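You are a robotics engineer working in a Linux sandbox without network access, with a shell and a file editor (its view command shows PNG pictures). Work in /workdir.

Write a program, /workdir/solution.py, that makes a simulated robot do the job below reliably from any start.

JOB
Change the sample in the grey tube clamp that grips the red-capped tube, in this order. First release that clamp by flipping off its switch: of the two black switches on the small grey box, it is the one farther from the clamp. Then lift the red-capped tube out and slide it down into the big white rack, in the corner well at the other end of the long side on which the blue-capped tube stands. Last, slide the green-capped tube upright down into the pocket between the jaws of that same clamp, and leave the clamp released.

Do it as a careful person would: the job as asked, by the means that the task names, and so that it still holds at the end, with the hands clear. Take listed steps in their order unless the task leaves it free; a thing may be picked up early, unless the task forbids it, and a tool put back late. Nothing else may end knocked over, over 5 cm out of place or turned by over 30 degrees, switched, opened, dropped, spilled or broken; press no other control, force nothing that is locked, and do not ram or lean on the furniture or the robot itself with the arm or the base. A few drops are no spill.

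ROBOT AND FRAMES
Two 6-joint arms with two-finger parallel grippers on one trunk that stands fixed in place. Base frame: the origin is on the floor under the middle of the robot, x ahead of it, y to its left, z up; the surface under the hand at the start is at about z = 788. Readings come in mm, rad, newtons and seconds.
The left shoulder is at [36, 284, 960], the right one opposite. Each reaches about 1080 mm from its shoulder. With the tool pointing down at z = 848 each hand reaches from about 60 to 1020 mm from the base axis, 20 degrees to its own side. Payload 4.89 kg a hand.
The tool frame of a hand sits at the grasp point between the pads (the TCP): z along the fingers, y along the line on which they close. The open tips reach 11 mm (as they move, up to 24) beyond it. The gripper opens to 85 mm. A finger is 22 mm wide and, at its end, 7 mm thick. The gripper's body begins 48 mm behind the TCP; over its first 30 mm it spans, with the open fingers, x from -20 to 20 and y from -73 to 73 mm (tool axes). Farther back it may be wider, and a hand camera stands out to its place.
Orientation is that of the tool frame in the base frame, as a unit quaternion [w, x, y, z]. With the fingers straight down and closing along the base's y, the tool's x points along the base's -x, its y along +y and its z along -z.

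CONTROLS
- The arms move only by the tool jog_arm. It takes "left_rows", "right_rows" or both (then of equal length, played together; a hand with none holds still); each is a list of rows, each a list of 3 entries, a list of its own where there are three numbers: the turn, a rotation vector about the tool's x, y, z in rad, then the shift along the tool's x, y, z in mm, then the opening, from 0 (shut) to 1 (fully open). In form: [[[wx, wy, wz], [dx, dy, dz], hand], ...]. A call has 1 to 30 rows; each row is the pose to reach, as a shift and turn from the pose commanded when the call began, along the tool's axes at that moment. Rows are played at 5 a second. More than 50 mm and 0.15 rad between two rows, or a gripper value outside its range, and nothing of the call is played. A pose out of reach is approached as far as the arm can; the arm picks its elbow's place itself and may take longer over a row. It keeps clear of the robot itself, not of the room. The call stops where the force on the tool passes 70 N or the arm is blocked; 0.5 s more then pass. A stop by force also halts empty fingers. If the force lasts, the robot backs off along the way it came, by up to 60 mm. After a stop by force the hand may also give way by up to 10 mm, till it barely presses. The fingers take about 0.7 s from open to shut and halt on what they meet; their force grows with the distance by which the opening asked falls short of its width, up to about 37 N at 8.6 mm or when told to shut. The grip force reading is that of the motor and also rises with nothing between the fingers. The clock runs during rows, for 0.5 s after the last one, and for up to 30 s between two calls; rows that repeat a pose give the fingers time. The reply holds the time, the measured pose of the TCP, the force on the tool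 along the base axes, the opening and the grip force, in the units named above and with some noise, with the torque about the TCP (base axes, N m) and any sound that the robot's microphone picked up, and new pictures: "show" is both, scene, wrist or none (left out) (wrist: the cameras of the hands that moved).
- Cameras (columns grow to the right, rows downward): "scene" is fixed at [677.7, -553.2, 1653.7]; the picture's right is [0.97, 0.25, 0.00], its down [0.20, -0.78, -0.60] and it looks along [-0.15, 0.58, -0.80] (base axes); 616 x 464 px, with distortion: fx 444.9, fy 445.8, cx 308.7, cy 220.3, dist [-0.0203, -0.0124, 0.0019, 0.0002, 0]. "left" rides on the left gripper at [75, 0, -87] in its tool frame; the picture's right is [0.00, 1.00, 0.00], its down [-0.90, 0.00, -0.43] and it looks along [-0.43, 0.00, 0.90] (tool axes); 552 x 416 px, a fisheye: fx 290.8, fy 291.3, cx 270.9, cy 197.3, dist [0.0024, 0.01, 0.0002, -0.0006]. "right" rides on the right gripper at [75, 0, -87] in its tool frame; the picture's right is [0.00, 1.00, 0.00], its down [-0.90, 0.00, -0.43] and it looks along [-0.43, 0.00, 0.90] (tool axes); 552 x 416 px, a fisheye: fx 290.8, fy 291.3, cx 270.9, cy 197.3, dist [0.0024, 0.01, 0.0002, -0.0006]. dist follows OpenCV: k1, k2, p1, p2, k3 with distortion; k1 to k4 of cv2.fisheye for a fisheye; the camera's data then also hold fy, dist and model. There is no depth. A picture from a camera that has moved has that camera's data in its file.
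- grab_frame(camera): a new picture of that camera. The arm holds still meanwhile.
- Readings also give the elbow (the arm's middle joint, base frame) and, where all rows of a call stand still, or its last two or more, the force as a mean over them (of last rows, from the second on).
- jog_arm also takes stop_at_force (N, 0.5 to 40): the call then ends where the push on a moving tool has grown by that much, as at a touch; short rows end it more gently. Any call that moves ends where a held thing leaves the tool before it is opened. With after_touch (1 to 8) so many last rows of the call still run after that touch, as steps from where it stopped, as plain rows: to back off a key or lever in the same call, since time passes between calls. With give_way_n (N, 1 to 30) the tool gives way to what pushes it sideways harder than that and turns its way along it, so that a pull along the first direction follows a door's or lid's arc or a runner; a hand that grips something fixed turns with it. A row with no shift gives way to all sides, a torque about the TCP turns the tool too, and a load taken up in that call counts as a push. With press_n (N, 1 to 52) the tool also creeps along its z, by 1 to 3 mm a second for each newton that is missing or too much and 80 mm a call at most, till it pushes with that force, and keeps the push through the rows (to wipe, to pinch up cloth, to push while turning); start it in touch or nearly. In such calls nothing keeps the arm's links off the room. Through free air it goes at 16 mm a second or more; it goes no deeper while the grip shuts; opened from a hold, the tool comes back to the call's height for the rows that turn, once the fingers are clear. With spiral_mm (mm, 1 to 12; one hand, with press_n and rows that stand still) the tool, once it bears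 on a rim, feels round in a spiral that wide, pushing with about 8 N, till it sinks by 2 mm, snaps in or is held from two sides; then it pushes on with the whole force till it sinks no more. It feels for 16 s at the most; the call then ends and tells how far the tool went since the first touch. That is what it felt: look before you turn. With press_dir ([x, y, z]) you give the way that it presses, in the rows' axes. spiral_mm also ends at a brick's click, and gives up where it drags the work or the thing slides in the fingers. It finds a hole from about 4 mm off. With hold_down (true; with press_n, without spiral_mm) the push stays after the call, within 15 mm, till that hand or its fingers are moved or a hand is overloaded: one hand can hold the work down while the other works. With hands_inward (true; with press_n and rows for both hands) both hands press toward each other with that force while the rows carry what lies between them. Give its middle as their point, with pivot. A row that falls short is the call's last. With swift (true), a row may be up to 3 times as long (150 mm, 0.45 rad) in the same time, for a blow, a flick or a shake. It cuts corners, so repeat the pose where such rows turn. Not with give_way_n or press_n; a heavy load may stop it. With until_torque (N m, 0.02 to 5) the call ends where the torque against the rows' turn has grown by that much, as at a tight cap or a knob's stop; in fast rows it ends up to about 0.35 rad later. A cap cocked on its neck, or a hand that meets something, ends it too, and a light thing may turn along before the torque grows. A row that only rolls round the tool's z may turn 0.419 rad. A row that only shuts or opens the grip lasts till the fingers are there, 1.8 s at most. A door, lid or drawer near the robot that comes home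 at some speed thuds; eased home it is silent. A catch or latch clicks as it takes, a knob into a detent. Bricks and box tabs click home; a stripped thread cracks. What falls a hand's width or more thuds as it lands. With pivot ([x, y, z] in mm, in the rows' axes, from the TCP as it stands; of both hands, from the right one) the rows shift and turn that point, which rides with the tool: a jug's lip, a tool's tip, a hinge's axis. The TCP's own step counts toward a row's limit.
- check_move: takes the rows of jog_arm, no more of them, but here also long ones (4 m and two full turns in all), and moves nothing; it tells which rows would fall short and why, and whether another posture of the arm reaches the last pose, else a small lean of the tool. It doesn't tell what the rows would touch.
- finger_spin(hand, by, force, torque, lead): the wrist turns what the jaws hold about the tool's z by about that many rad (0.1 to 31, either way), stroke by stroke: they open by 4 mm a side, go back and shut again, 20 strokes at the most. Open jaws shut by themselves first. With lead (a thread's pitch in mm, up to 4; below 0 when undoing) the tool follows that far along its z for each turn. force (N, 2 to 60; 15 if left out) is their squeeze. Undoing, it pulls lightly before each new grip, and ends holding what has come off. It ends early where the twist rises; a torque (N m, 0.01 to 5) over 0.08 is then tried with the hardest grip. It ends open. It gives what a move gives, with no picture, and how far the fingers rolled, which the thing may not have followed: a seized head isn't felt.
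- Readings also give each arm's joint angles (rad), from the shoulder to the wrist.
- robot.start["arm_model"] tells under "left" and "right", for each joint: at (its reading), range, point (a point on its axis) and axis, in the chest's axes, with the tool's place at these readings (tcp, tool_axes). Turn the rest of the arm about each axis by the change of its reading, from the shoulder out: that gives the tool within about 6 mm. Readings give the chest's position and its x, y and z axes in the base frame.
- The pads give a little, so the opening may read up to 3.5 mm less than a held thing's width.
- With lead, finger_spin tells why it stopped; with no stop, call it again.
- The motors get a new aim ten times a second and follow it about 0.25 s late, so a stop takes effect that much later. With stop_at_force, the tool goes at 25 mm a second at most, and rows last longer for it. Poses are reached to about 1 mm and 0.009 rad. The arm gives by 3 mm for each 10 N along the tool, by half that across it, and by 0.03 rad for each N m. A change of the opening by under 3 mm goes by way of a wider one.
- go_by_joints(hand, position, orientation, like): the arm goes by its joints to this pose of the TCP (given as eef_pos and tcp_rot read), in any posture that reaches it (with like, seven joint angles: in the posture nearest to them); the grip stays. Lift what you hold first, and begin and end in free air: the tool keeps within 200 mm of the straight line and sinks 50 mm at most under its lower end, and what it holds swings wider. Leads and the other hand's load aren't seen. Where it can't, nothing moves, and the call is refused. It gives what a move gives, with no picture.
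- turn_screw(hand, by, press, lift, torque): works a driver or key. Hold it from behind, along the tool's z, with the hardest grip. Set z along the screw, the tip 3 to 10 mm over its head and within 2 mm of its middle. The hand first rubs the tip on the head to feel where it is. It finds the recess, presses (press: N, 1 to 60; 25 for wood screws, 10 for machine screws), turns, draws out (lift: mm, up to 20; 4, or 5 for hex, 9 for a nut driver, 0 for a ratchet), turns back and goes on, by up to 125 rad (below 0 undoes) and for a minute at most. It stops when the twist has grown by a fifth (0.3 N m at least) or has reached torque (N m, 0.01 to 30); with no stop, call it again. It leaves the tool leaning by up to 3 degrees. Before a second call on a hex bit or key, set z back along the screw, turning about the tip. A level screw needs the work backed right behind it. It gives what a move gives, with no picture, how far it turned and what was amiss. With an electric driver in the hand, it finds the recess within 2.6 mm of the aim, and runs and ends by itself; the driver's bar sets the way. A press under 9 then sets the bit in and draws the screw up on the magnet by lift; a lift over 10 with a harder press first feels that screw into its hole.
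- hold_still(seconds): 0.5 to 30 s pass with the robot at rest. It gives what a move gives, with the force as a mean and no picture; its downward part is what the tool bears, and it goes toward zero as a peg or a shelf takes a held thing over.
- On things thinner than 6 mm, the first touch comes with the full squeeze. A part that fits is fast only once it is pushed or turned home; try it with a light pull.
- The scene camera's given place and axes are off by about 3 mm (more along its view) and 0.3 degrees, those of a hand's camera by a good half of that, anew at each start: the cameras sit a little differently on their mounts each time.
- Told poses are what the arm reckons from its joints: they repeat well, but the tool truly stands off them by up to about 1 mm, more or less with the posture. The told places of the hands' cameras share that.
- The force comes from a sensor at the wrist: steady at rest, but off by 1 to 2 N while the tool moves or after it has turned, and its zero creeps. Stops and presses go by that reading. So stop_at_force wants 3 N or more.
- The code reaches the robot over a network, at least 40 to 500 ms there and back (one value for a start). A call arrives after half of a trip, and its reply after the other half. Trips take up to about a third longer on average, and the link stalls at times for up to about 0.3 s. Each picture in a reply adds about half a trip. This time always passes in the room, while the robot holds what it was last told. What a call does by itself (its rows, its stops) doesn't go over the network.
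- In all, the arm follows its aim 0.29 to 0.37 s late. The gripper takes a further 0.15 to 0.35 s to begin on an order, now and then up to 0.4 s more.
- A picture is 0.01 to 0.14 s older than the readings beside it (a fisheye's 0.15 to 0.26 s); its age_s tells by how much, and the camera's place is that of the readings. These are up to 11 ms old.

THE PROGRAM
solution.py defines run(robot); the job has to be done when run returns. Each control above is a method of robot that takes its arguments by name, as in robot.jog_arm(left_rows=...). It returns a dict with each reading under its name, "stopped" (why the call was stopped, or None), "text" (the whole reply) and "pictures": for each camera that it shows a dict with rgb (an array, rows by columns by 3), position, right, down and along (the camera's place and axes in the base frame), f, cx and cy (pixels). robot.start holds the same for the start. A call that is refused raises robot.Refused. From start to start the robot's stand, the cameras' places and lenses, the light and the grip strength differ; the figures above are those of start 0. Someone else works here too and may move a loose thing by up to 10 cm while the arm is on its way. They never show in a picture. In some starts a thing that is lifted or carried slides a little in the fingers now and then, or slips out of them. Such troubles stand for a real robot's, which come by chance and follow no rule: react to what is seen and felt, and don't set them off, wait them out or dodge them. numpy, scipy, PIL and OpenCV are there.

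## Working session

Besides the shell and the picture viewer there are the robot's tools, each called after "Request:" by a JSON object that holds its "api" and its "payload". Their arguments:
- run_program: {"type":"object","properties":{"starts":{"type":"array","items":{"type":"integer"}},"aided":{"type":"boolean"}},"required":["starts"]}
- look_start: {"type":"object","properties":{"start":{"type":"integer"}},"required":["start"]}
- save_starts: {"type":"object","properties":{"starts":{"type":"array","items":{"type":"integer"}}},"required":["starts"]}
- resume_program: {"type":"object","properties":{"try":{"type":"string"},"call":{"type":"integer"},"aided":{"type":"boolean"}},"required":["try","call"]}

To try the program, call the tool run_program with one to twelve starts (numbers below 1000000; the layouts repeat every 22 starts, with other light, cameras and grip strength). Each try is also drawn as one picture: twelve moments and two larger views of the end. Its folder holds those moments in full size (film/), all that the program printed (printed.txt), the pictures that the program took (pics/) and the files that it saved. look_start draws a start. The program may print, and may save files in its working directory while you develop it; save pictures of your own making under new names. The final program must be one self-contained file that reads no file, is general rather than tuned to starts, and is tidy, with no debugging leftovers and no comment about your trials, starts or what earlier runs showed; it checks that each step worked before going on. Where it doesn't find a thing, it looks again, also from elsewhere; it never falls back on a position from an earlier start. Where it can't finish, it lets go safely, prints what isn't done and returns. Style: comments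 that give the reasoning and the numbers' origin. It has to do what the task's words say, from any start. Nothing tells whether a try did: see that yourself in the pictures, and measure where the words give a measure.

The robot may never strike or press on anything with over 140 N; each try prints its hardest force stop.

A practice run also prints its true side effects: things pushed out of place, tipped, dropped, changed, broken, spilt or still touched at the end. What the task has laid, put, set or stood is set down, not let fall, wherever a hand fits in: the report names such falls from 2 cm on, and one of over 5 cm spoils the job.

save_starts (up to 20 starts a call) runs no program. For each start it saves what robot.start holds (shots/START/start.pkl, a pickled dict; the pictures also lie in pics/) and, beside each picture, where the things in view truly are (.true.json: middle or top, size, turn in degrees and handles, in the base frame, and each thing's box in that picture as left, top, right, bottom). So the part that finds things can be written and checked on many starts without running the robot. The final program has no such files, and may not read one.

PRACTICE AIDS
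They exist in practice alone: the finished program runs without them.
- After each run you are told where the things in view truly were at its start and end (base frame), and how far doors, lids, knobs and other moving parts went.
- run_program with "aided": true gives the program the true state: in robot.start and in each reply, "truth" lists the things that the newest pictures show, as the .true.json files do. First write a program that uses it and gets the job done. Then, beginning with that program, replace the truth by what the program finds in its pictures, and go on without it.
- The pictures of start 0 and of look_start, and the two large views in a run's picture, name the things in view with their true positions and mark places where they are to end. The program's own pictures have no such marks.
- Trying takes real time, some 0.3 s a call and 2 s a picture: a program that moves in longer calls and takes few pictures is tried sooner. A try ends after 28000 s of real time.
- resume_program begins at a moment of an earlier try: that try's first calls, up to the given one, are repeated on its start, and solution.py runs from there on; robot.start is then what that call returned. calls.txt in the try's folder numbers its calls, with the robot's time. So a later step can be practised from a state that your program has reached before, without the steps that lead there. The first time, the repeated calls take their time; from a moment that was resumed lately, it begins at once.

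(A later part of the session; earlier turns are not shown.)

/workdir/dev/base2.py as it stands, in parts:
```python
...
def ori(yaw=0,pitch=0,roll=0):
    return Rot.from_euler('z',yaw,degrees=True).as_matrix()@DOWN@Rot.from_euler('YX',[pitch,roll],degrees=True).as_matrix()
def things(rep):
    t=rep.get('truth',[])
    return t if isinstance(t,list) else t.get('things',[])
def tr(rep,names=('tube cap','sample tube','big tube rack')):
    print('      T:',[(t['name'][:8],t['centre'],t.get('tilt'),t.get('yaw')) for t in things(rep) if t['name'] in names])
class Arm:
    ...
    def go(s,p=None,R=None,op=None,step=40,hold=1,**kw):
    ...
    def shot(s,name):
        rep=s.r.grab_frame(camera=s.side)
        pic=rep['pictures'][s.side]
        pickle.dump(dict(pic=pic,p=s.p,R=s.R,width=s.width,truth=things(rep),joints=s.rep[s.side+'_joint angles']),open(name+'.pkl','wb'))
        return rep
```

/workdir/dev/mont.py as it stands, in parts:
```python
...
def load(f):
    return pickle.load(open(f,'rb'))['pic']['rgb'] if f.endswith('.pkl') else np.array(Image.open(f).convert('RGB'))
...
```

```bash
cd /workdir; grep -v "T:" runs/006_start2/printed.txt | cut -c1-150 | head -24; for s in 0 1 3; do grep "left.*stopped" runs/006_start$s/printed.txt | sed 's/the force on the tool.*got//' | cut -c1-250; done
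```

```text
right t 2.8 aim [ 753. -162. 1000.] err [-0.8 -0.3 -0.7] [ 0.     0.    -0.002] F [ 0.1 -0.7 -0.6] w 85.1 0.2 []
right t 4.6 aim [ 753. -162. 1000.] err [ 0.4 -0.3 -0.7] [-0.002 -0.002 -0.002] F [ 0.1 -0.8 -0.5] w 85.1 0.0 []
right t 6.3 aim [ 753. -162. 1000.] err [ 0.4 -0.3 -0.7] [-0.002  0.    -0.002] F [ 0.2 -0.9 -0.4] w 85.1 0.0 []
left t 9.4 aim [546. 191. 880.] err [ 0.   0.  -0.3] [-0.004 -0.002  0.002] F [-0.2  0.   0.6] w 0.0 30.6 []
left t 11.5 aim [494.5 211.  862. ] err [-0.2 -0.7 -0.5] [-0.004 -0.002  0.002] F [0.6 0.  0.1] w 0.0 30.5 []
left t 14.5 aim [494.5 211.  846. ] err [ 0.1 -0.6  4.5] [-0.004 -0.002  0.002] F [-0.5 -0.3  0.6] w 0.0 33.7 ['heard: click', "stopped in row 11 (lef
left t 15.8 aim [494.5 211.  880. ] err [ 0.2 -0.3  0.1] [-0.004 -0.002  0.002] F [-0.8  0.  -0.4] w 0.0 30.8 []
left t 17.4 aim [546. 191. 880.] err [-0.1 -0.7 -0.2] [0.002 0.    0.002] F [-1.   0.1  0.1] w 0.0 31.3 []
left t 20.1 aim [ 511.  261. 1050.] err [-0.6 -0.5  0.3] [ 0.004 -0.002  0.002] F [-0.7  0.  -0.2] w 0.0 31.3 []
right t 22.4 aim [ 688. -312.  900.] err [ 0.6 -0.5 -0.5] [-0.006  0.    -0.004] F [ 0.6 -0.1  0.1] w 38.3 0.0 []
right t 24.7 aim [ 687. -312.  900.] err [ 0.9 -0.8 -0.3] [-0.004  0.    -0.004] F [0.4 0.2 0. ] w 38.3 0.0 []
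right t 27.0 aim [ 687. -312.  871.] err [ 0.5 -0.3 -0.5] [-0.004  0.    -0.004] F [ 0.1 -0.2  0.5] w 38.3 0.2 []
right t 28.9 aim [ 687. -312.  871.] err [ 0.5 -0.3 -0.3] [-0.004  0.    -0.004] F [0.4 0.  0.4] w 18.4 43.7 []
right t 32.0 aim [ 687. -312.  925.] err [ 0.3 -0.2 -0.5] [-0.004  0.    -0.004] F [ 0.6 -0.2 -0.2] w 18.4 43.7 []
right t 34.0 aim [ 682. -233.  925.] err [ 0.1 -0.5  0.1] [-0.006  0.    -0.004] F [ 0.  -0.7  0.4] w 18.4 44.2 []
right t 36.2 aim [ 682. -233.  920.] err [-0.1 -0.4 -0.3] [-0.006  0.    -0.004] F [ 0.4 -0.7  0. ] w 18.4 43.6 []
right t 40.8 aim [ 682. -233.  866.] err [ 0.9 -0.4  5.6] [-0.004  0.    -0.004] F [-0.3  0.4  1.5] w 18.4 43.7 ["stopped in row 19 (right hand): the 
right t 43.3 aim [ 682.  -233.   871.6] err [ 0.9 -0.5  0. ] [-0.004  0.    -0.004] F [0.2 0.3 0.1] w 38.3 0.1 []
right t 44.8 aim [ 682. -233.  930.] err [ 0.6 -0.4 -0.4] [-0.004  0.    -0.004] F [ 0.1  0.4 -0.7] w 38.3 0.0 []
right t 46.6 aim [ 750. -312.  900.] err [ 0.6 -0.9 -0.5] [-0.006  0.    -0.004] F [-0.5  0.7 -0.1] w 38.3 0.0 []
right t 49.5 aim [ 753. -115.  900.] err [ 0.4 -0.3  0.1] [-0.004  0.    -0.004] F [ 0.   0.  -0.3] w 38.3 0.1 []
right t 51.8 aim [ 753. -115.  900.] err [ 0.4 -0.5  0.1] [-0.004  0.    -0.004] F [-0.4 -0.2  0. ] w 38.3 0.0 []
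right t 54.1 aim [ 753. -115.  871.] err [ 0.4 -0.3  0.2] [-0.004  0.    -0.004] F [-0.1  0.2  0.4] w 38.3 0.1 []
right t 56.1 aim [ 753. -115.  871.] err [ 0.3 -0.3  0.3] [-0.004  0.    -0.004] F [-0.2  0.4  0.6] w 19.3 43.9 []
left t 13.3 aim [544.5 211.  846. ] err [-0.2  0.1  4.7] [-0.002 -0.006  0.   ] F [-0.1 -0.3  0.9] w 0.0 27.4 ['heard: click', "stopped in row 11 (left hand): "]
left t 13.1 aim [494.5 261.  846. ] err [ 0.1 -0.2  4.4] [0.    0.004 0.   ] F [ 0.   0.1 -0.1] w 0.0 31.8 ['heard: click', "stopped in row 11 (left hand): "]
left t 13.6 aim [544.5 211.  846. ] err [ 0.1 -0.2  4.2] [0.    0.004 0.   ] F [-0.3 -0.2  2. ] w 0.0 11.1 ['heard: click', "stopped in row 11 (left hand): "]
```

```bash
cd /workdir; cat > dev/quiet.py <<'E'
import builtins
def print(*a,**k):
    with open('log.txt','a') as f: builtins.print(*a,file=f,**k)
E
cat dev/quiet.py dev/base2.py > solution.py; cat >> solution.py <<'E'
def find(rep,name,near=None):
    c=[np.array(t.get('centre',t.get('top'))) for t in things(rep) if t['name']==name]
    if near is not None: c.sort(key=lambda p:np.linalg.norm(p[:2]-near[:2]))
    return c[0]
def carry(A,src,dst,tag):
    A.go([src[0]+60,src[1],900],ori(),op=0.45,hold=2); rep=A.shot(tag+'t'); tr(rep)
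    A.go([src[0],src[1],895],ori(),op=0.45,hold=2); rep=A.shot(tag+'0'); tr(rep)
    src=find(rep,'tube cap',src)
    A.go([src[0],src[1],870],step=10,stop_at_force=8)
    A.go(op=0); tr(A.shot(tag+'1'))
    tr(A.go([src[0],src[1],925],step=8))
    tr(A.go([dst[0],dst[1],925],step=20)); rep=A.shot(tag+'2'); tr(rep)
    if A.width<10: return
    dst=find(rep,'rack well A12' if tag=='r' else 'tube clamp pocket')
    tr(A.go([dst[0],dst[1],920],step=20,hold=3))
    tr(A.go([dst[0],dst[1],866],step=3,stop_at_force=5))
    if A.p[2]>880:
        tr(A.go(press_n=8,spiral_mm=4))
    tr(A.shot(tag+'3'))
    A.go(op=0.45)
    tr(A.go([dst[0],dst[1],930]))
def run(robot):
    L=Arm(robot,'left'); A=Arm(robot,'right'); st=robot.start
    sw=find(st,'tube clamp switch'); pk=find(st,'tube clamp pocket'); well=find(st,'rack well A12')
    A.go([pk[0]+110,pk[1]+200,960],ori(),hold=3); tr(A.shot('o0'))
    A.go(R=ori(70),hold=3); A.shot('o1')
    A.go(R=ori(-70),hold=3); A.shot('o2')
    A.go([pk[0]+60,pk[1],960],ori())
    A.go([pk[0]+60,pk[1],900],hold=2); A.shot('ct')
    A.go([pk[0],pk[1],900],hold=2); A.shot('c0')
    L.go([sw[0]+35,sw[1]-20,880],ori(),op=0,hold=2); L.shot('sw0')
    L.go([sw[0]+75,sw[1]-20,910],ori(),op=0,hold=2); L.shot('sw2')
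    L.go([sw[0]-16.5,sw[1],880],ori(),op=0)
    L.go([sw[0]-16.5,sw[1],846],step=1.5,stop_at_force=6)
    L.go([sw[0]-16.5,sw[1],880])
    L.go([sw[0]+35,sw[1]-20,880],hold=2); L.shot('sw1')
    L.go([sw[0],sw[1]+50,1050])
    carry(A,pk,well,'r')
    A.go([pk[0]+62,pk[1],900]); A.shot('e0')
    carry(A,pk+[65,197,0],pk,'g')
    A.go([pk[0]+110,pk[1]+150,1000],ori(),op=1); tr(A.shot('o3'))
E
cat > dev/ev.py <<'E'
import sys,re,glob
for d in sorted(glob.glob(f'runs/{sys.argv[1]}_start*'),key=lambda s:int(s.split('start')[-1])):
    L=open(d+'/log.txt').read().split('\n')
    out=[]
    for l in L:
        if l.startswith(('left','right')) and not l.endswith('[]'):
            l=re.sub(r"the force on the tool changed.*?tool got",'F',l)
            l=re.sub(r"\] \[[^\]]*\] F",'] F',l); l=re.sub(r' +',' ',l)
            out.append('   '+l[:330])
    print(d); print('\n'.join(out))
E
```

```text
(no output)
```

Request:
{"api": "run_program", "payload": {"starts": [4,5,6,7,8,9,10,11,12,13], "aided": true}}

```text
start 4: the program ran to its end; ended at 85 s after 55 calls; force stops 0; side effects: none; picture: runs/007_start4/film.png
truly, at the start (base frame, mm): tube clamp switch middle [511.0, 261.0, 824.0], turned to 24.0 degrees (shut 0.0, open 24.0); sample tube middle [687.0, -262.0, 837.0], turned -108.0 degrees; rack well A12 top [682.0, -183.0, 805.0], turned -90.0 degrees; sample tube middle [753.0, -65.0, 833.0], turned -90.0 degrees; tube clamp pocket top [688.0, -261.0, 804.0], turned -90.0 degrees; tube cap middle [682.0, 76.0, 857.0], turned -90.0 degrees; side clamp switch middle [509.0, 219.0, 824.0], turned to -0.0 degrees (shut 0.0, open 24.0); sample tube middle [682.0, 76.0, 833.0], turned -90.0 degrees; narrow tube rack middle [650.0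, 19.0, 820.0], turned -90.0 degrees; tube cap middle [687.0, -262.0, 861.0], turned -108.0 degrees; warmer switch middle [582.0, 345.0, 837.0], turned to -0.0 degrees (shut 0.0, open 24.0); clamp jaw middle [699.0, -273.0, 837.0], slid to 4.5 (shut 0.0, open 7.0); clamp jaw middle [699.0, -250.0, 837.0], slid to 4.7 (shut 0.0, open 7.0); warmer dial middle [583.0, 399.0, 845.0], turned to -0.0 degrees (shut 0.0, open 180.0); fresh tip middle [680.0, -479.0, 878.0], turned -90.0 degrees; fresh tip middle [689.0, -479.0, 878.0], turned -90.0 degrees
truly, at the end (base frame, mm): tube clamp switch middle [509.0, 261.0, 824.0], turned to -0.0 degrees (shut 0.0, open 24.0); sample tube middle [682.0, -183.0, 833.0], turned -108.0 degrees; rack well A12 top [683.0, -183.0, 805.0], turned -90.0 degrees; sample tube middle [688.0, -261.0, 832.0], turned -90.0 degrees; tube clamp pocket top [688.0, -261.0, 804.0], turned -90.0 degrees; big tube rack middle [765.0, -51.0, 820.0], turned -90.0 degrees; tube cap middle [682.0, -183.0, 857.0], turned -108.0 degrees; warmer switch middle [582.0, 345.0, 837.0], turned to -0.0 degrees (shut 0.0, open 24.0); clamp jaw middle [699.0, -246.0, 837.0], slid to -0.0 (shut 0.0, open 7.0); tube cap middle [688.0, -261.0, 856.0], turned -90.0 degrees; warmer dial middle [583.0, 399.0, 845.0], turned to -0.0 degrees (shut 0.0, open 180.0); side clamp switch middle [509.0, 219.0, 824.0], turned to -0.0 degrees (shut 0.0, open 24.0); side clamp jaw middle [895.0, -272.0, 831.0], slid to -0.0 (shut 0.0, open 7.0); clamp jaw middle [699.0, -277.0, 837.0], slid to -0.0 (shut 0.0, open 7.0); blue tube rack middle [475.0, 390.0, 804.0], turned -90.0 degrees; tube cap middle [683.0, 76.0, 857.0], turned -90.0 degrees
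truly, parts that move: tube clamp switch turns from 0 (shut) to 24 (open) degrees: 24 at the start, -0 to 24 on the way, -0 at the end; side clamp switch turns from 0 (shut) to 24 (open) degrees: -0 at the start, -0 to -0 on the way, -0 at the end; warmer switch turns from 0 (shut) to 24 (open) degrees: -0 at the start, -0 to -0 on the way, -0 at the end; clamp jaw slides from 0 (shut) to 7 (open) mm: 4.5 at the start, -0 to 4.7 on the way, -0 at the end; warmer dial turns from 0 (shut) to 180 (open) degrees: -0 at the start, -0 to -0 on the way, -0 at the end; side clamp jaw slides from 0 (shut) to 7 (open) mm: -0 at the start, -0 to -0 on the way, -0 at the end

start 5: the program ran to its end; ended at 81 s after 55 calls; force stops 0; side effects: none; picture: runs/007_start5/film.png
truly, at the start (base frame, mm): tube clamp switch middle [511.0, 211.0, 824.0], turned to 24.0 degrees (shut 0.0, open 24.0); sample tube middle [687.0, -312.0, 837.0], turned -108.0 degrees; rack well A12 top [682.0, -233.0, 805.0], turned -90.0 degrees; sample tube middle [753.0, -115.0, 833.0], turned -90.0 degrees; tube clamp pocket top [688.0, -312.0, 804.0], turned -90.0 degrees; side clamp switch middle [509.0, 169.0, 824.0], turned to -0.0 degrees (shut 0.0, open 24.0); tube cap middle [682.0, 26.0, 857.0], turned -90.0 degrees; tube cap middle [687.0, -312.0, 861.0], turned -108.0 degrees; sample tube middle [682.0, 26.0, 833.0], turned -90.0 degrees; warmer switch middle [582.0, 295.0, 837.0], turned to -0.0 degrees (shut 0.0, open 24.0); fresh tip middle [680.0, -529.0, 878.0], turned -90.0 degrees; narrow tube rack middle [650.0, -31.0, 820.0], turned -90.0 degrees; clamp jaw middle [699.0, -323.0, 837.0], slid to 4.4 (shut 0.0, open 7.0); fresh tip middle [680.0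, -538.0, 878.0], turned -90.0 degrees; fresh tip middle [689.0, -529.0, 878.0], turned -90.0 degrees; clamp jaw middle [699.0, -300.0, 837.0], slid to 4.5 (shut 0.0, open 7.0)
truly, at the end (base frame, mm): tube clamp switch middle [509.0, 211.0, 824.0], turned to -0.0 degrees (shut 0.0, open 24.0); sample tube middle [683.0, -233.0, 833.0], turned -108.0 degrees; rack well A12 top [682.0, -233.0, 805.0], turned -90.0 degrees; sample tube middle [689.0, -313.0, 832.0], turned -90.0 degrees; tube clamp pocket top [688.0, -312.0, 804.0], turned -90.0 degrees; big tube rack middle [765.0, -102.0, 820.0], turned -90.0 degrees; tube cap middle [683.0, -233.0, 857.0], turned -108.0 degrees; warmer switch middle [582.0, 295.0, 837.0], turned to -0.0 degrees (shut 0.0, open 24.0); clamp jaw middle [699.0, -296.0, 837.0], slid to -0.0 (shut 0.0, open 7.0); tube cap middle [689.0, -313.0, 856.0], turned -90.0 degrees; warmer dial middle [583.0, 349.0, 845.0], turned to -0.0 degrees (shut 0.0, open 180.0); side clamp switch middle [509.0, 169.0, 824.0], turned to -0.0 degrees (shut 0.0, open 24.0); side clamp jaw middle [895.0, -322.0, 831.0], slid to -0.0 (shut 0.0, open 7.0); clamp jaw middle [699.0, -327.0, 837.0], slid to -0.0 (shut 0.0, open 7.0); blue tube rack middle [475.0, 340.0, 804.0], turned -90.0 degrees; tube cap middle [682.0, 26.0, 857.0], turned -90.0 degrees
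truly, parts that move: tube clamp switch turns from 0 (shut) to 24 (open) degrees: 24 at the start, -0 to 24 on the way, -0 at the end; side clamp switch turns from 0 (shut) to 24 (open) degrees: -0 at the start, -0 to -0 on the way, -0 at the end; warmer switch turns from 0 (shut) to 24 (open) degrees: -0 at the start, -0 to -0 on the way, -0 at the end; clamp jaw slides from 0 (shut) to 7 (open) mm: 4.4 at the start, -0 to 4.5 on the way, -0 at the end; side clamp jaw slides from 0 (shut) to 7 (open) mm: -0 at the start, -0 to -0 on the way, -0 at the end; warmer dial turns from 0 (shut) to 180 (open) degrees: -0 at the start, -0 to -0 on the way, -0 at the end

start 6: the program ran to its end; ended at 88 s after 55 calls; force stops 0; side effects: none; picture: runs/007_start6/film.png
truly, at the start (base frame, mm): tube clamp switch middle [561.0, 211.0, 824.0], turned to 24.0 degrees (shut 0.0, open 24.0); sample tube middle [737.0, -312.0, 837.0], turned -108.0 degrees; rack well A12 top [732.0, -233.0, 805.0], turned -90.0 degrees; sample tube middle [803.0, -115.0, 833.0], turned -90.0 degrees; tube clamp pocket top [738.0, -312.0, 804.0], turned -90.0 degrees; side clamp switch middle [559.0, 169.0, 824.0], turned to -0.0 degrees (shut 0.0, open 24.0); tube cap middle [737.0, -312.0, 861.0], turned -108.0 degrees; warmer switch middle [632.0, 295.0, 837.0], turned to -0.0 degrees (shut 0.0, open 24.0); clamp jaw middle [749.0, -300.0, 837.0], slid to 4.4 (shut 0.0, open 7.0); clamp jaw middle [749.0, -323.0, 837.0], slid to 4.5 (shut 0.0, open 7.0); warmer dial middle [633.0, 349.0, 845.0], turned to -0.0 degrees (shut 0.0, open 180.0); tube cap middle [733.0, 26.0, 857.0], turned -90.0 degrees; blue tube rack middle [525.0, 340.0, 804.0], turned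 -90.0 degrees; block warmer middle [687.0, 323.0, 830.0], turned -90.0 degrees; sample tube middle [733.0, 26.0, 833.0], turned -90.0 degrees; fresh tip middle [730.0, -529.0, 878.0], turned -90.0 degrees
truly, at the end (base frame, mm): tube clamp switch middle [559.0, 211.0, 824.0], turned to -0.0 degrees (shut 0.0, open 24.0); sample tube middle [733.0, -233.0, 833.0], turned -108.0 degrees; rack well A12 top [732.0, -233.0, 805.0], turned -90.0 degrees; sample tube middle [738.0, -313.0, 832.0], turned -90.0 degrees; tube clamp pocket top [738.0, -312.0, 804.0], turned -90.0 degrees; big tube rack middle [815.0, -102.0, 820.0], turned -90.0 degrees; tube cap middle [733.0, -233.0, 857.0], turned -108.0 degrees; warmer switch middle [632.0, 295.0, 837.0], turned to -0.0 degrees (shut 0.0, open 24.0); clamp jaw middle [749.0, -296.0, 837.0], slid to -0.0 (shut 0.0, open 7.0); warmer dial middle [633.0, 349.0, 845.0], turned to -0.0 degrees (shut 0.0, open 180.0); tube cap middle [738.0, -313.0, 856.0], turned -90.0 degrees; side clamp switch middle [559.0, 169.0, 824.0], turned to -0.0 degrees (shut 0.0, open 24.0); side clamp jaw middle [945.0, -322.0, 831.0], slid to -0.0 (shut 0.0, open 7.0); clamp jaw middle [749.0, -327.0, 837.0], slid to -0.0 (shut 0.0, open 7.0); blue tube rack middle [525.0, 340.0, 804.0], turned -90.0 degrees; tube cap middle [733.0, 26.0, 857.0], turned -90.0 degrees
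truly, parts that move: tube clamp switch turns from 0 (shut) to 24 (open) degrees: 24 at the start, -0 to 24 on the way, -0 at the end; side clamp switch turns from 0 (shut) to 24 (open) degrees: -0 at the start, -0 to -0 on the way, -0 at the end; warmer switch turns from 0 (shut) to 24 (open) degrees: -0 at the start, -0 to -0 on the way, -0 at the end; clamp jaw slides from 0 (shut) to 7 (open) mm: 4.4 at the start, -0 to 4.7 on the way, -0 at the end; warmer dial turns from 0 (shut) to 180 (open) degrees: -0 at the start, -0 to -0 on the way, -0 at the end; side clamp jaw slides from 0 (shut) to 7 (open) mm: -0 at the start, -0 to -0 on the way, -0 at the end

start 7: the program ran to its end; ended at 79 s after 55 calls; force stops 0; side effects: none; picture: runs/007_start7/film.png
truly, at the start (base frame, mm): tube clamp switch middle [511.0, 261.0, 824.0], turned to 24.0 degrees (shut 0.0, open 24.0); sample tube middle [687.0, -262.0, 837.0], turned -108.0 degrees; rack well A12 top [682.0, -183.0, 805.0], turned -90.0 degrees; sample tube middle [753.0, -65.0, 833.0], turned -90.0 degrees; tube clamp pocket top [688.0, -262.0, 804.0], turned -90.0 degrees; tube cap middle [687.0, -262.0, 861.0], turned -108.0 degrees; clamp jaw middle [699.0, -273.0, 837.0], slid to 4.5 (shut 0.0, open 7.0); clamp jaw middle [699.0, -250.0, 837.0], slid to 4.4 (shut 0.0, open 7.0); fresh tip middle [680.0, -479.0, 878.0], turned -90.0 degrees; fresh tip middle [689.0, -479.0, 878.0], turned -90.0 degrees; fresh tip middle [680.0, -488.0, 878.0], turned -90.0 degrees; fresh tip middle [698.0, -479.0, 878.0], turned -90.0 degrees; fresh tip middle [689.0, -488.0, 878.0], turned -90.0 degrees; fresh tip middle [707.0, -479.0, 878.0], turned -90.0 degrees; fresh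 tip middle [680.0, -497.0, 878.0], turned -90.0 degrees; fresh tip middle [698.0, -488.0, 878.0], turned -90.0 degrees
truly, at the end (base frame, mm): tube clamp switch middle [509.0, 261.0, 824.0], turned to -0.0 degrees (shut 0.0, open 24.0); sample tube middle [682.0, -182.0, 833.0], turned -108.0 degrees; rack well A12 top [682.0, -183.0, 805.0], turned -90.0 degrees; sample tube middle [688.0, -263.0, 832.0], turned -90.0 degrees; tube clamp pocket top [688.0, -262.0, 804.0], turned -90.0 degrees; big tube rack middle [765.0, -52.0, 820.0], turned -90.0 degrees; tube cap middle [682.0, -182.0, 857.0], turned -108.0 degrees; warmer switch middle [582.0, 345.0, 837.0], turned to -0.0 degrees (shut 0.0, open 24.0); clamp jaw middle [699.0, -246.0, 837.0], slid to -0.0 (shut 0.0, open 7.0); warmer dial middle [583.0, 399.0, 845.0], turned to -0.0 degrees (shut 0.0, open 180.0); tube cap middle [688.0, -263.0, 856.0], turned -90.0 degrees; side clamp switch middle [509.0, 219.0, 824.0], turned to -0.0 degrees (shut 0.0, open 24.0); side clamp jaw middle [895.0, -272.0, 831.0], slid to -0.0 (shut 0.0, open 7.0); clamp jaw middle [699.0, -277.0, 837.0], slid to -0.0 (shut 0.0, open 7.0); blue tube rack middle [475.0, 390.0, 804.0], turned -90.0 degrees; tube cap middle [683.0, 76.0, 857.0], turned -90.0 degrees
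truly, parts that move: tube clamp switch turns from 0 (shut) to 24 (open) degrees: 24 at the start, -0 to 24 on the way, -0 at the end; clamp jaw slides from 0 (shut) to 7 (open) mm: 4.5 at the start, -0 to 4.7 on the way, -0 at the end; side clamp jaw slides from 0 (shut) to 7 (open) mm: -0 at the start, -0 to -0 on the way, -0 at the end; side clamp switch turns from 0 (shut) to 24 (open) degrees: -0 at the start, -0 to -0 on the way, -0 at the end; warmer switch turns from 0 (shut) to 24 (open) degrees: -0 at the start, -0 to -0 on the way, -0 at the end; warmer dial turns from 0 (shut) to 180 (open) degrees: -0 at the start, -0 to -0 on the way, -0 at the end

start 8: the program ran to its end; ended at 78 s after 55 calls; force stops 0; side effects: none; picture: runs/007_start8/film.png
truly, at the start (base frame, mm): tube clamp switch middle [511.0, 211.0, 824.0], turned to 24.0 degrees (shut 0.0, open 24.0); sample tube middle [687.0, -312.0, 837.0], turned -108.0 degrees; rack well A12 top [682.0, -233.0, 805.0], turned -90.0 degrees; sample tube middle [753.0, -115.0, 833.0], turned -90.0 degrees; tube clamp pocket top [688.0, -312.0, 804.0], turned -90.0 degrees; tube cap middle [687.0, -312.0, 861.0], turned -108.0 degrees; clamp jaw middle [699.0, -323.0, 837.0], slid to 4.4 (shut 0.0, open 7.0); clamp jaw middle [699.0, -300.0, 837.0], slid to 4.4 (shut 0.0, open 7.0); fresh tip middle [680.0, -529.0, 878.0], turned -90.0 degrees; fresh tip middle [689.0, -529.0, 878.0], turned -90.0 degrees; fresh tip middle [698.0, -529.0, 878.0], turned -90.0 degrees; fresh tip middle [680.0, -538.0, 878.0], turned -90.0 degrees; fresh tip middle [707.0, -529.0, 878.0], turned -90.0 degrees; fresh tip middle [689.0, -538.0, 878.0], turned -90.0 degrees; fresh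 tip middle [698.0, -538.0, 878.0], turned -90.0 degrees; fresh tip middle [716.0, -529.0, 878.0], turned -90.0 degrees
truly, at the end (base frame, mm): tube clamp switch middle [509.0, 211.0, 824.0], turned to -0.0 degrees (shut 0.0, open 24.0); sample tube middle [683.0, -232.0, 833.0], turned -108.0 degrees; rack well A12 top [682.0, -233.0, 805.0], turned -90.0 degrees; sample tube middle [687.0, -312.0, 832.0], turned -90.0 degrees; tube clamp pocket top [688.0, -312.0, 804.0], turned -90.0 degrees; big tube rack middle [765.0, -102.0, 820.0], turned -90.0 degrees; tube cap middle [683.0, -232.0, 857.0], turned -108.0 degrees; warmer switch middle [582.0, 295.0, 837.0], turned to -0.0 degrees (shut 0.0, open 24.0); clamp jaw middle [699.0, -296.0, 837.0], slid to -0.0 (shut 0.0, open 7.0); warmer dial middle [583.0, 349.0, 845.0], turned to -0.0 degrees (shut 0.0, open 180.0); tube cap middle [687.0, -312.0, 856.0], turned -90.0 degrees; side clamp switch middle [509.0, 169.0, 824.0], turned to -0.0 degrees (shut 0.0, open 24.0); side clamp jaw middle [895.0, -322.0, 831.0], slid to -0.0 (shut 0.0, open 7.0); clamp jaw middle [699.0, -327.0, 837.0], slid to -0.0 (shut 0.0, open 7.0); blue tube rack middle [475.0, 340.0, 804.0], turned -90.0 degrees; tube cap middle [683.0, 26.0, 857.0], turned -90.0 degrees
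truly, parts that move: tube clamp switch turns from 0 (shut) to 24 (open) degrees: 24 at the start, -0 to 24 on the way, -0 at the end; clamp jaw slides from 0 (shut) to 7 (open) mm: 4.4 at the start, -0 to 4.7 on the way, -0 at the end; side clamp jaw slides from 0 (shut) to 7 (open) mm: -0 at the start, -0 to -0 on the way, -0 at the end; side clamp switch turns from 0 (shut) to 24 (open) degrees: -0 at the start, -0 to -0 on the way, -0 at the end; warmer switch turns from 0 (shut) to 24 (open) degrees: -0 at the start, -0 to -0 on the way, -0 at the end; warmer dial turns from 0 (shut) to 180 (open) degrees: -0 at the start, -0 to -0 on the way, -0 at the end

start 9: the program ran to its end; ended at 86 s after 55 calls; force stops 0; side effects: none; picture: runs/007_start9/film.png
truly, at the start (base frame, mm): tube clamp switch middle [561.0, 211.0, 824.0], turned to 24.0 degrees (shut 0.0, open 24.0); sample tube middle [737.0, -312.0, 837.0], turned -108.0 degrees; rack well A12 top [732.0, -233.0, 805.0], turned -90.0 degrees; sample tube middle [803.0, -115.0, 833.0], turned -90.0 degrees; tube clamp pocket top [738.0, -312.0, 804.0], turned -90.0 degrees; tube cap middle [737.0, -312.0, 861.0], turned -108.0 degrees; clamp jaw middle [749.0, -300.0, 837.0], slid to 4.6 (shut 0.0, open 7.0); clamp jaw middle [749.0, -323.0, 837.0], slid to 4.5 (shut 0.0, open 7.0); side clamp switch middle [559.0, 169.0, 824.0], turned to -0.0 degrees (shut 0.0, open 24.0); warmer switch middle [632.0, 295.0, 837.0], turned to -0.0 degrees (shut 0.0, open 24.0); tube cap middle [803.0, -115.0, 857.0], turned -90.0 degrees; narrow tube rack middle [700.0, -31.0, 820.0], turned -90.0 degrees; warmer dial middle [633.0, 349.0, 845.0], turned to -0.0 degrees (shut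 0.0, open 180.0); fresh tip middle [730.0, -529.0, 878.0], turned -90.0 degrees; fresh tip middle [739.0, -529.0, 878.0], turned -90.0 degrees; fresh tip middle [730.0, -538.0, 878.0], turned -90.0 degrees
truly, at the end (base frame, mm): tube clamp switch middle [559.0, 211.0, 824.0], turned to -0.0 degrees (shut 0.0, open 24.0); sample tube middle [732.0, -233.0, 833.0], turned -108.0 degrees; rack well A12 top [732.0, -233.0, 805.0], turned -90.0 degrees; sample tube middle [739.0, -311.0, 832.0], turned -90.0 degrees; tube clamp pocket top [738.0, -312.0, 804.0], turned -90.0 degrees; big tube rack middle [815.0, -102.0, 820.0], turned -90.0 degrees; tube cap middle [732.0, -233.0, 857.0], turned -108.0 degrees; warmer switch middle [632.0, 295.0, 837.0], turned to -0.0 degrees (shut 0.0, open 24.0); clamp jaw middle [749.0, -296.0, 837.0], slid to -0.0 (shut 0.0, open 7.0); tube cap middle [739.0, -311.0, 856.0], turned -90.0 degrees; warmer dial middle [633.0, 349.0, 845.0], turned to -0.0 degrees (shut 0.0, open 180.0); side clamp switch middle [559.0, 169.0, 824.0], turned to -0.0 degrees (shut 0.0, open 24.0); side clamp jaw middle [945.0, -322.0, 831.0], slid to -0.0 (shut 0.0, open 7.0); clamp jaw middle [749.0, -327.0, 837.0], slid to -0.0 (shut 0.0, open 7.0); blue tube rack middle [525.0, 340.0, 804.0], turned -90.0 degrees; tube cap middle [733.0, 26.0, 857.0], turned -90.0 degrees
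truly, parts that move: tube clamp switch turns from 0 (shut) to 24 (open) degrees: 24 at the start, -0 to 24 on the way, -0 at the end; clamp jaw slides from 0 (shut) to 7 (open) mm: 4.6 at the start, -0 to 4.6 on the way, -0 at the end; side clamp switch turns from 0 (shut) to 24 (open) degrees: -0 at the start, -0 to -0 on the way, -0 at the end; warmer switch turns from 0 (shut) to 24 (open) degrees: -0 at the start, -0 to -0 on the way, -0 at the end; warmer dial turns from 0 (shut) to 180 (open) degrees: -0 at the start, -0 to -0 on the way, -0 at the end; side clamp jaw slides from 0 (shut) to 7 (open) mm: -0 at the start, -0 to -0 on the way, -0 at the end

start 10: the program ran to its end; ended at 81 s after 55 calls; force stops 0; side effects: none; picture: runs/007_start10/film.png
truly, at the start (base frame, mm): tube clamp switch middle [511.0, 261.0, 824.0], turned to 24.0 degrees (shut 0.0, open 24.0); sample tube middle [687.0, -262.0, 837.0], turned -108.0 degrees; rack well A12 top [682.0, -183.0, 805.0], turned -90.0 degrees; sample tube middle [753.0, -65.0, 833.0], turned -90.0 degrees; tube clamp pocket top [688.0, -262.0, 804.0], turned -90.0 degrees; tube cap middle [687.0, -262.0, 861.0], turned -108.0 degrees; clamp jaw middle [699.0, -250.0, 837.0], slid to 4.4 (shut 0.0, open 7.0); clamp jaw middle [699.0, -273.0, 837.0], slid to 4.4 (shut 0.0, open 7.0); tube cap middle [683.0, 76.0, 857.0], turned -90.0 degrees; side clamp switch middle [509.0, 219.0, 824.0], turned to -0.0 degrees (shut 0.0, open 24.0); sample tube middle [683.0, 76.0, 833.0], turned -90.0 degrees; tube cap middle [753.0, -65.0, 857.0], turned -90.0 degrees; warmer switch middle [582.0, 345.0, 837.0], turned to -0.0 degrees (shut 0.0, open 24.0); narrow tube rack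 middle [650.0, 19.0, 820.0], turned -90.0 degrees; fresh tip middle [680.0, -479.0, 878.0], turned -90.0 degrees; fresh tip middle [689.0, -479.0, 878.0], turned -90.0 degrees
truly, at the end (base frame, mm): tube clamp switch middle [509.0, 261.0, 824.0], turned to -0.0 degrees (shut 0.0, open 24.0); sample tube middle [682.0, -182.0, 833.0], turned -109.0 degrees; rack well A12 top [682.0, -183.0, 805.0], turned -90.0 degrees; sample tube middle [688.0, -262.0, 832.0], turned -90.0 degrees; tube clamp pocket top [688.0, -262.0, 804.0], turned -90.0 degrees; big tube rack middle [765.0, -52.0, 820.0], turned -90.0 degrees; tube cap middle [682.0, -182.0, 857.0], turned -109.0 degrees; warmer switch middle [582.0, 345.0, 837.0], turned to -0.0 degrees (shut 0.0, open 24.0); clamp jaw middle [699.0, -246.0, 837.0], slid to -0.0 (shut 0.0, open 7.0); warmer dial middle [583.0, 399.0, 845.0], turned to -0.0 degrees (shut 0.0, open 180.0); tube cap middle [688.0, -262.0, 856.0], turned -90.0 degrees; side clamp switch middle [509.0, 219.0, 824.0], turned to -0.0 degrees (shut 0.0, open 24.0); side clamp jaw middle [895.0, -272.0, 831.0], slid to -0.0 (shut 0.0, open 7.0); clamp jaw middle [699.0, -277.0, 837.0], slid to -0.0 (shut 0.0, open 7.0); blue tube rack middle [475.0, 390.0, 804.0], turned -90.0 degrees; tube cap middle [683.0, 76.0, 857.0], turned -90.0 degrees
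truly, parts that move: tube clamp switch turns from 0 (shut) to 24 (open) degrees: 24 at the start, -0 to 24 on the way, -0 at the end; clamp jaw slides from 0 (shut) to 7 (open) mm: 4.4 at the start, -0 to 4.7 on the way, -0 at the end; side clamp switch turns from 0 (shut) to 24 (open) degrees: -0 at the start, -0 to -0 on the way, -0 at the end; warmer switch turns from 0 (shut) to 24 (open) degrees: -0 at the start, -0 to -0 on the way, -0 at the end; side clamp jaw slides from 0 (shut) to 7 (open) mm: -0 at the start, -0 to -0 on the way, -0 at the end; warmer dial turns from 0 (shut) to 180 (open) degrees: -0 at the start, -0 to -0 on the way, -0 at the end

start 11: the program ran to its end; ended at 82 s after 55 calls; force stops 0; side effects: none; picture: runs/007_start11/film.png
truly, at the start (base frame, mm): tube clamp switch middle [511.0, 211.0, 824.0], turned to 24.0 degrees (shut 0.0, open 24.0); sample tube middle [687.0, -312.0, 837.0], turned -108.0 degrees; rack well A12 top [682.0, -233.0, 805.0], turned -90.0 degrees; sample tube middle [753.0, -115.0, 833.0], turned -90.0 degrees; tube clamp pocket top [688.0, -312.0, 804.0], turned -90.0 degrees; tube cap middle [687.0, -312.0, 861.0], turned -108.0 degrees; side clamp switch middle [509.0, 169.0, 824.0], turned to -0.0 degrees (shut 0.0, open 24.0); clamp jaw middle [699.0, -300.0, 837.0], slid to 4.4 (shut 0.0, open 7.0); clamp jaw middle [699.0, -323.0, 837.0], slid to 4.4 (shut 0.0, open 7.0); tube cap middle [683.0, 26.0, 857.0], turned -90.0 degrees; warmer switch middle [582.0, 295.0, 837.0], turned to -0.0 degrees (shut 0.0, open 24.0); fresh tip middle [680.0, -529.0, 878.0], turned -90.0 degrees; fresh tip middle [689.0, -529.0, 878.0], turned -90.0 degrees; fresh tip middle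 [680.0, -538.0, 878.0], turned -90.0 degrees; fresh tip middle [698.0, -529.0, 878.0], turned -90.0 degrees; fresh tip middle [689.0, -538.0, 878.0], turned -90.0 degrees
truly, at the end (base frame, mm): tube clamp switch middle [509.0, 211.0, 824.0], turned to -0.0 degrees (shut 0.0, open 24.0); sample tube middle [683.0, -233.0, 833.0], turned -108.0 degrees; rack well A12 top [682.0, -233.0, 805.0], turned -90.0 degrees; sample tube middle [688.0, -313.0, 832.0], turned -90.0 degrees; tube clamp pocket top [688.0, -312.0, 804.0], turned -90.0 degrees; big tube rack middle [765.0, -102.0, 820.0], turned -90.0 degrees; tube cap middle [683.0, -233.0, 857.0], turned -108.0 degrees; warmer switch middle [582.0, 295.0, 837.0], turned to -0.0 degrees (shut 0.0, open 24.0); clamp jaw middle [699.0, -296.0, 837.0], slid to -0.0 (shut 0.0, open 7.0); warmer dial middle [583.0, 349.0, 845.0], turned to -0.0 degrees (shut 0.0, open 180.0); tube cap middle [688.0, -313.0, 856.0], turned -90.0 degrees; side clamp switch middle [509.0, 169.0, 824.0], turned to -0.0 degrees (shut 0.0, open 24.0); side clamp jaw middle [895.0, -322.0, 831.0], slid to -0.0 (shut 0.0, open 7.0); clamp jaw middle [699.0, -327.0, 837.0], slid to -0.0 (shut 0.0, open 7.0); blue tube rack middle [475.0, 340.0, 804.0], turned -90.0 degrees; tube cap middle [683.0, 26.0, 857.0], turned -90.0 degrees
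truly, parts that move: tube clamp switch turns from 0 (shut) to 24 (open) degrees: 24 at the start, -0 to 24 on the way, -0 at the end; side clamp switch turns from 0 (shut) to 24 (open) degrees: -0 at the start, -0 to -0 on the way, -0 at the end; clamp jaw slides from 0 (shut) to 7 (open) mm: 4.4 at the start, -0 to 4.7 on the way, -0 at the end; warmer switch turns from 0 (shut) to 24 (open) degrees: -0 at the start, -0 to -0 on the way, -0 at the end; side clamp jaw slides from 0 (shut) to 7 (open) mm: -0 at the start, -0 to -0 on the way, -0 at the end; warmer dial turns from 0 (shut) to 180 (open) degrees: -0 at the start, -0 to -0 on the way, -0 at the end

start 12: the program ran to its end; ended at 88 s after 55 calls; force stops 0; side effects: none; picture: runs/007_start12/film.png
truly, at the start (base frame, mm): tube clamp switch middle [511.0, 211.0, 824.0], turned to 24.0 degrees (shut 0.0, open 24.0); sample tube middle [687.0, -312.0, 837.0], turned -108.0 degrees; rack well A12 top [682.0, -233.0, 805.0], turned -90.0 degrees; tube clamp pocket top [688.0, -312.0, 804.0], turned -90.0 degrees; fresh tip middle [680.0, -529.0, 878.0], turned -90.0 degrees; fresh tip middle [680.0, -538.0, 878.0], turned -90.0 degrees; fresh tip middle [689.0, -529.0, 878.0], turned -90.0 degrees; fresh tip middle [698.0, -529.0, 878.0], turned -90.0 degrees; fresh tip middle [707.0, -529.0, 878.0], turned -90.0 degrees; yellow tip tray middle [694.0, -561.0, 893.0], turned -90.0 degrees; tube cap middle [687.0, -312.0, 861.0], turned -108.0 degrees; fresh tip middle [716.0, -529.0, 878.0], turned -90.0 degrees; fresh tip middle [725.0, -529.0, 878.0], turned -90.0 degrees; side clamp switch middle [509.0, 169.0, 824.0], turned to -0.0 degrees (shut 0.0, open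 24.0); clamp jaw middle [699.0, -323.0, 837.0], slid to 4.5 (shut 0.0, open 7.0); clamp jaw middle [699.0, -300.0, 837.0], slid to 4.4 (shut 0.0, open 7.0)
truly, at the end (base frame, mm): tube clamp switch middle [509.0, 211.0, 824.0], turned to -0.0 degrees (shut 0.0, open 24.0); rack well A12 top [682.0, -233.0, 805.0], turned -90.0 degrees; sample tube middle [688.0, -313.0, 832.0], turned -90.0 degrees; tube clamp pocket top [688.0, -312.0, 804.0], turned -90.0 degrees; big tube rack middle [765.0, -102.0, 820.0], turned -90.0 degrees; tube cap middle [683.0, -232.0, 857.0], turned -108.0 degrees; warmer switch middle [582.0, 295.0, 837.0], turned to -0.0 degrees (shut 0.0, open 24.0); clamp jaw middle [699.0, -296.0, 837.0], slid to -0.0 (shut 0.0, open 7.0); warmer dial middle [583.0, 349.0, 845.0], turned to -0.0 degrees (shut 0.0, open 180.0); tube cap middle [688.0, -313.0, 856.0], turned -90.0 degrees; side clamp switch middle [509.0, 169.0, 824.0], turned to -0.0 degrees (shut 0.0, open 24.0); side clamp jaw middle [895.0, -322.0, 831.0], slid to -0.0 (shut 0.0, open 7.0); clamp jaw middle [699.0, -327.0, 837.0], slid to -0.0 (shut 0.0, open 7.0); blue tube rack middle [475.0, 340.0, 804.0], turned -90.0 degrees; tube cap middle [683.0, 26.0, 857.0], turned -90.0 degrees; side clamp jaw middle [925.0, -322.0, 831.0], slid to -0.0 (shut 0.0, open 7.0)
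truly, parts that move: tube clamp switch turns from 0 (shut) to 24 (open) degrees: 24 at the start, -0 to 24 on the way, -0 at the end; side clamp switch turns from 0 (shut) to 24 (open) degrees: -0 at the start, -0 to -0 on the way, -0 at the end; clamp jaw slides from 0 (shut) to 7 (open) mm: 4.5 at the start, -0 to 4.7 on the way, -0 at the end; side clamp jaw slides from 0 (shut) to 7 (open) mm: -0 at the start, -0 to -0 on the way, -0 at the end; warmer switch turns from 0 (shut) to 24 (open) degrees: -0 at the start, -0 to -0 on the way, -0 at the end; warmer dial turns from 0 (shut) to 180 (open) degrees: -0 at the start, -0 to -0 on the way, -0 at the end

start 13: the program ran to its end; ended at 87 s after 55 calls; force stops 0; side effects: none; picture: runs/007_start13/film.png
truly, at the start (base frame, mm): tube clamp switch middle [511.0, 211.0, 824.0], turned to 24.0 degrees (shut 0.0, open 24.0); sample tube middle [687.0, -311.0, 837.0], turned -108.0 degrees; rack well A12 top [682.0, -233.0, 805.0], turned -90.0 degrees; sample tube middle [753.0, -115.0, 833.0], turned -90.0 degrees; tube clamp pocket top [688.0, -312.0, 804.0], turned -90.0 degrees; fresh tip middle [680.0, -529.0, 878.0], turned -90.0 degrees; side clamp switch middle [509.0, 169.0, 824.0], turned to -0.0 degrees (shut 0.0, open 24.0); fresh tip middle [689.0, -529.0, 878.0], turned -90.0 degrees; fresh tip middle [680.0, -538.0, 878.0], turned -90.0 degrees; fresh tip middle [698.0, -529.0, 878.0], turned -90.0 degrees; fresh tip middle [689.0, -538.0, 878.0], turned -90.0 degrees; fresh tip middle [707.0, -529.0, 878.0], turned -90.0 degrees; fresh tip middle [680.0, -547.0, 878.0], turned -90.0 degrees; fresh tip middle [698.0, -538.0, 878.0], turned -90.0 degrees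; fresh tip middle [689.0, -547.0, 878.0], turned -90.0 degrees; yellow tip tray middle [694.0, -560.0, 893.0], turned -90.0 degrees
truly, at the end (base frame, mm): tube clamp switch middle [509.0, 211.0, 824.0], turned to -0.0 degrees (shut 0.0, open 24.0); sample tube middle [682.0, -233.0, 833.0], turned -108.0 degrees; rack well A12 top [683.0, -233.0, 805.0], turned -90.0 degrees; sample tube middle [688.0, -312.0, 832.0], turned -90.0 degrees; tube clamp pocket top [688.0, -312.0, 804.0], turned -90.0 degrees; big tube rack middle [765.0, -101.0, 820.0], turned -90.0 degrees; tube cap middle [682.0, -233.0, 857.0], turned -108.0 degrees; warmer switch middle [582.0, 295.0, 837.0], turned to -0.0 degrees (shut 0.0, open 24.0); clamp jaw middle [699.0, -296.0, 837.0], slid to -0.0 (shut 0.0, open 7.0); tube cap middle [688.0, -312.0, 856.0], turned -90.0 degrees; warmer dial middle [583.0, 349.0, 845.0], turned to -0.0 degrees (shut 0.0, open 180.0); side clamp switch middle [509.0, 169.0, 824.0], turned to -0.0 degrees (shut 0.0, open 24.0); side clamp jaw middle [895.0, -322.0, 831.0], slid to -0.0 (shut 0.0, open 7.0); clamp jaw middle [699.0, -327.0, 837.0], slid to -0.0 (shut 0.0, open 7.0); blue tube rack middle [475.0, 340.0, 804.0], turned -90.0 degrees; tube cap middle [683.0, 26.0, 857.0], turned -90.0 degrees
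truly, parts that move: tube clamp switch turns from 0 (shut) to 24 (open) degrees: 24 at the start, -0 to 24 on the way, -0 at the end; side clamp switch turns from 0 (shut) to 24 (open) degrees: -0 at the start, -0 to -0 on the way, -0 at the end; clamp jaw slides from 0 (shut) to 7 (open) mm: 4.4 at the start, -0 to 4.7 on the way, -0 at the end; side clamp jaw slides from 0 (shut) to 7 (open) mm: -0 at the start, -0 to -0 on the way, -0 at the end; warmer switch turns from 0 (shut) to 24 (open) degrees: -0 at the start, -0 to -0 on the way, -0 at the end; warmer dial turns from 0 (shut) to 180 (open) degrees: -0 at the start, -0 to -0 on the way, -0 at the end
```

```bash
cd /workdir; python3 dev/ev.py 007 | grep -v "left t.*click"
```

```text
runs/007_start4
   right t 54.0 aim [ 682. -183. 866.] err [-0.2 0.3 5.1] F [-0.5 0. 1.2] w 18.4 24.0 ["stopped in row 19 (right hand): F"]
   right t 79.5 aim [ 688. -261. 866.] err [0. 0.5 3.1] F [0.4 0.3 1.5] w 19.2 24.4 ["stopped in row 19 (right hand): F"]
runs/007_start5
   right t 51.3 aim [ 682. -233. 866.] err [ 0.8 -0.5 5. ] F [-0.7 0.3 1.1] w 18.3 42.1 ["stopped in row 19 (right hand): F"]
   right t 75.5 aim [ 688. -312. 866.] err [ 1.3 -0.5 3.3] F [-0.9 1.1 1.1] w 19.2 41.7 ["stopped in row 19 (right hand): F"]
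runs/007_start6
   right t 55.6 aim [ 732. -233. 866.] err [0.6 0.1 5.1] F [-0.2 -0.8 1.5] w 18.4 24.0 ["stopped in row 19 (right hand): F"]
   right t 82.0 aim [ 738. -312. 866.] err [ 1. -0.2 3.2] F [-0.6 -0.4 0.9] w 19.2 23.7 ["stopped in row 19 (right hand): F"]
runs/007_start7
   right t 50.6 aim [ 682. -183. 866.] err [-0.1 0.1 4.8] F [0. 0.1 1. ] w 18.4 28.8 ["stopped in row 19 (right hand): F"]
   right t 74.5 aim [ 688. -262. 866.] err [0.4 0.2 3.2] F [ 0. -0.4 0.9] w 19.2 28.7 ["stopped in row 19 (right hand): F"]
runs/007_start8
   right t 50.1 aim [ 682. -233. 866.] err [1.2 0.1 4.8] F [0.2 0.1 0.7] w 18.3 38.8 ["stopped in row 19 (right hand): F"]
   right t 73.3 aim [ 688. -312. 866.] err [ 0.7 -0.6 3.3] F [ 0.2 -1.3 1.2] w 19.1 39.3 ["stopped in row 19 (right hand): F"]
runs/007_start9
   right t 54.9 aim [ 732. -233. 866.] err [0.8 0.4 5.1] F [-0.2 -0.5 1.4] w 18.8 27.8 ["stopped in row 19 (right hand): F"]
   right t 80.5 aim [ 738. -312. 866.] err [1. 0.5 3.5] F [-0.2 -0.2 1.7] w 19.6 27.6 ["stopped in row 19 (right hand): F"]
runs/007_start10
   right t 51.7 aim [ 682. -183. 866.] err [0.5 0.5 5.5] F [0.4 0.5 1.2] w 18.4 31.9 ["stopped in row 19 (right hand): F"]
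   right t 75.5 aim [ 688. -262. 866.] err [0.7 0.3 3.2] F [ 0.5 -0.4 1.2] w 19.2 32.1 ["stopped in row 19 (right hand): F"]
runs/007_start11
   right t 51.5 aim [ 682. -233. 866.] err [ 0.8 -0.4 5.2] F [ 0.3 -0.5 1.1] w 18.9 35.7 ["stopped in row 18 (right hand): F"]
   right t 76.4 aim [ 688. -312. 866.] err [ 0.6 -0.2 3.2] F [0.6 0.6 0.9] w 19.1 35.8 ["stopped in row 19 (right hand): F"]
runs/007_start12
   right t 55.9 aim [ 682. -233. 866.] err [0.2 0.3 5.3] F [-0.7 0.3 0.2] w 18.5 37.1 ["stopped in row 19 (right hand): F"]
   right t 81.8 aim [ 688. -312. 866.] err [-0.1 0. 2.9] F [ 0.6 -0.2 1.9] w 19.2 37.6 ["stopped in row 19 (right hand): F"]
runs/007_start13
   right t 55.5 aim [ 682. -233. 866.] err [0.3 0.4 5.1] F [ 0. -0.2 0.9] w 18.4 40.1 ["stopped in row 19 (right hand): F"]
   right t 81.2 aim [ 688. -312. 866.] err [0.3 0.5 3.2] F [0.4 0.7 0.8] w 19.3 39.7 ["stopped in row 19 (right hand): F"]
```

```bash
cd /workdir
python3 - <<'E'
import pickle,glob,numpy as np
for d in sorted(glob.glob('/workdir/runs/00[67]_start*'),key=lambda s:int(s.split('start')[-1])):
    o=[]
    for n in ['r1','r2','r3','g1','g2','g3']:
        k=pickle.load(open(f'{d}/{n}.pkl','rb'))
        c=[t for t in k['truth'] if t['name']=='tube cap']
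        t=min(c,key=lambda t:np.linalg.norm(np.array(t['centre'])-k['p']))
        o.append('%s %s t%d'%(n,' '.join('%.0f'%v for v in np.array(t['centre'])-k['p']),t['tilt']))
    print(d.split('start')[-1],' | '.join(o))
E
```

```text
0 r1 0 -0 -15 t0 | r2 0 0 -16 t0 | r3 1 -1 -15 t0 | g1 0 -1 -14 t1 | g2 -0 0 -15 t1 | g3 0 -0 -14 t0
1 r1 0 0 -15 t1 | r2 0 0 -16 t0 | r3 0 -0 -15 t0 | g1 0 0 -14 t1 | g2 0 1 -14 t1 | g3 0 0 -14 t1
2 r1 -0 0 -15 t1 | r2 -0 0 -15 t1 | r3 0 0 -15 t1 | g1 -0 0 -14 t0 | g2 -1 -0 -14 t0 | g3 -0 -0 -14 t0
3 r1 0 0 -15 t1 | r2 0 0 -16 t1 | r3 0 0 -15 t1 | g1 0 0 -14 t1 | g2 -0 -0 -14 t1 | g3 0 0 -14 t1
4 r1 -0 -1 -14 t0 | r2 -0 -0 -15 t0 | r3 0 -0 -14 t0 | g1 0 -0 -13 t0 | g2 1 -0 -14 t0 | g3 0 -0 -13 t0
5 r1 0 0 -14 t0 | r2 1 0 -14 t0 | r3 0 0 -15 t0 | g1 -1 0 -13 t0 | g2 -1 0 -14 t0 | g3 -0 0 -13 t0
6 r1 0 -0 -14 t1 | r2 1 -0 -15 t1 | r3 0 -0 -14 t0 | g1 -1 0 -12 t0 | g2 -1 -0 -13 t0 | g3 -1 0 -12 t0
7 r1 0 0 -14 t1 | r2 0 -0 -14 t1 | r3 0 -0 -14 t1 | g1 -0 -0 -13 t1 | g2 -0 -0 -14 t1 | g3 -0 -0 -13 t1
8 r1 -0 0 -14 t1 | r2 -0 0 -14 t1 | r3 -0 -0 -14 t1 | g1 -2 0 -13 t0 | g2 -2 1 -13 t0 | g3 -2 1 -13 t0
9 r1 -1 2 -14 t2 | r2 -0 2 -14 t2 | r3 -1 2 -14 t2 | g1 -1 1 -14 t2 | g2 -1 2 -14 t2 | g3 0 2 -14 t1
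10 r1 -1 -0 -15 t0 | r2 -0 -1 -15 t0 | r3 -0 0 -16 t0 | g1 -0 1 -12 t1 | g2 -0 0 -12 t1 | g3 -1 -0 -12 t1
11 r1 -0 -1 -14 t2 | r2 0 -1 -15 t2 | r3 0 -1 -14 t1 | g1 0 -1 -13 t1 | g2 0 -1 -13 t1 | g3 -1 -1 -13 t1
12 r1 0 -1 -14 t0 | r2 0 -0 -14 t0 | r3 -0 -0 -14 t0 | g1 0 -0 -13 t1 | g2 -0 -1 -13 t1 | g3 0 0 -13 t1
13 r1 -0 0 -14 t0 | r2 0 -1 -15 t0 | r3 -0 -0 -14 t0 | g1 -0 -0 -13 t0 | g2 -0 -0 -14 t0 | g3 -0 -0 -13 t0
```

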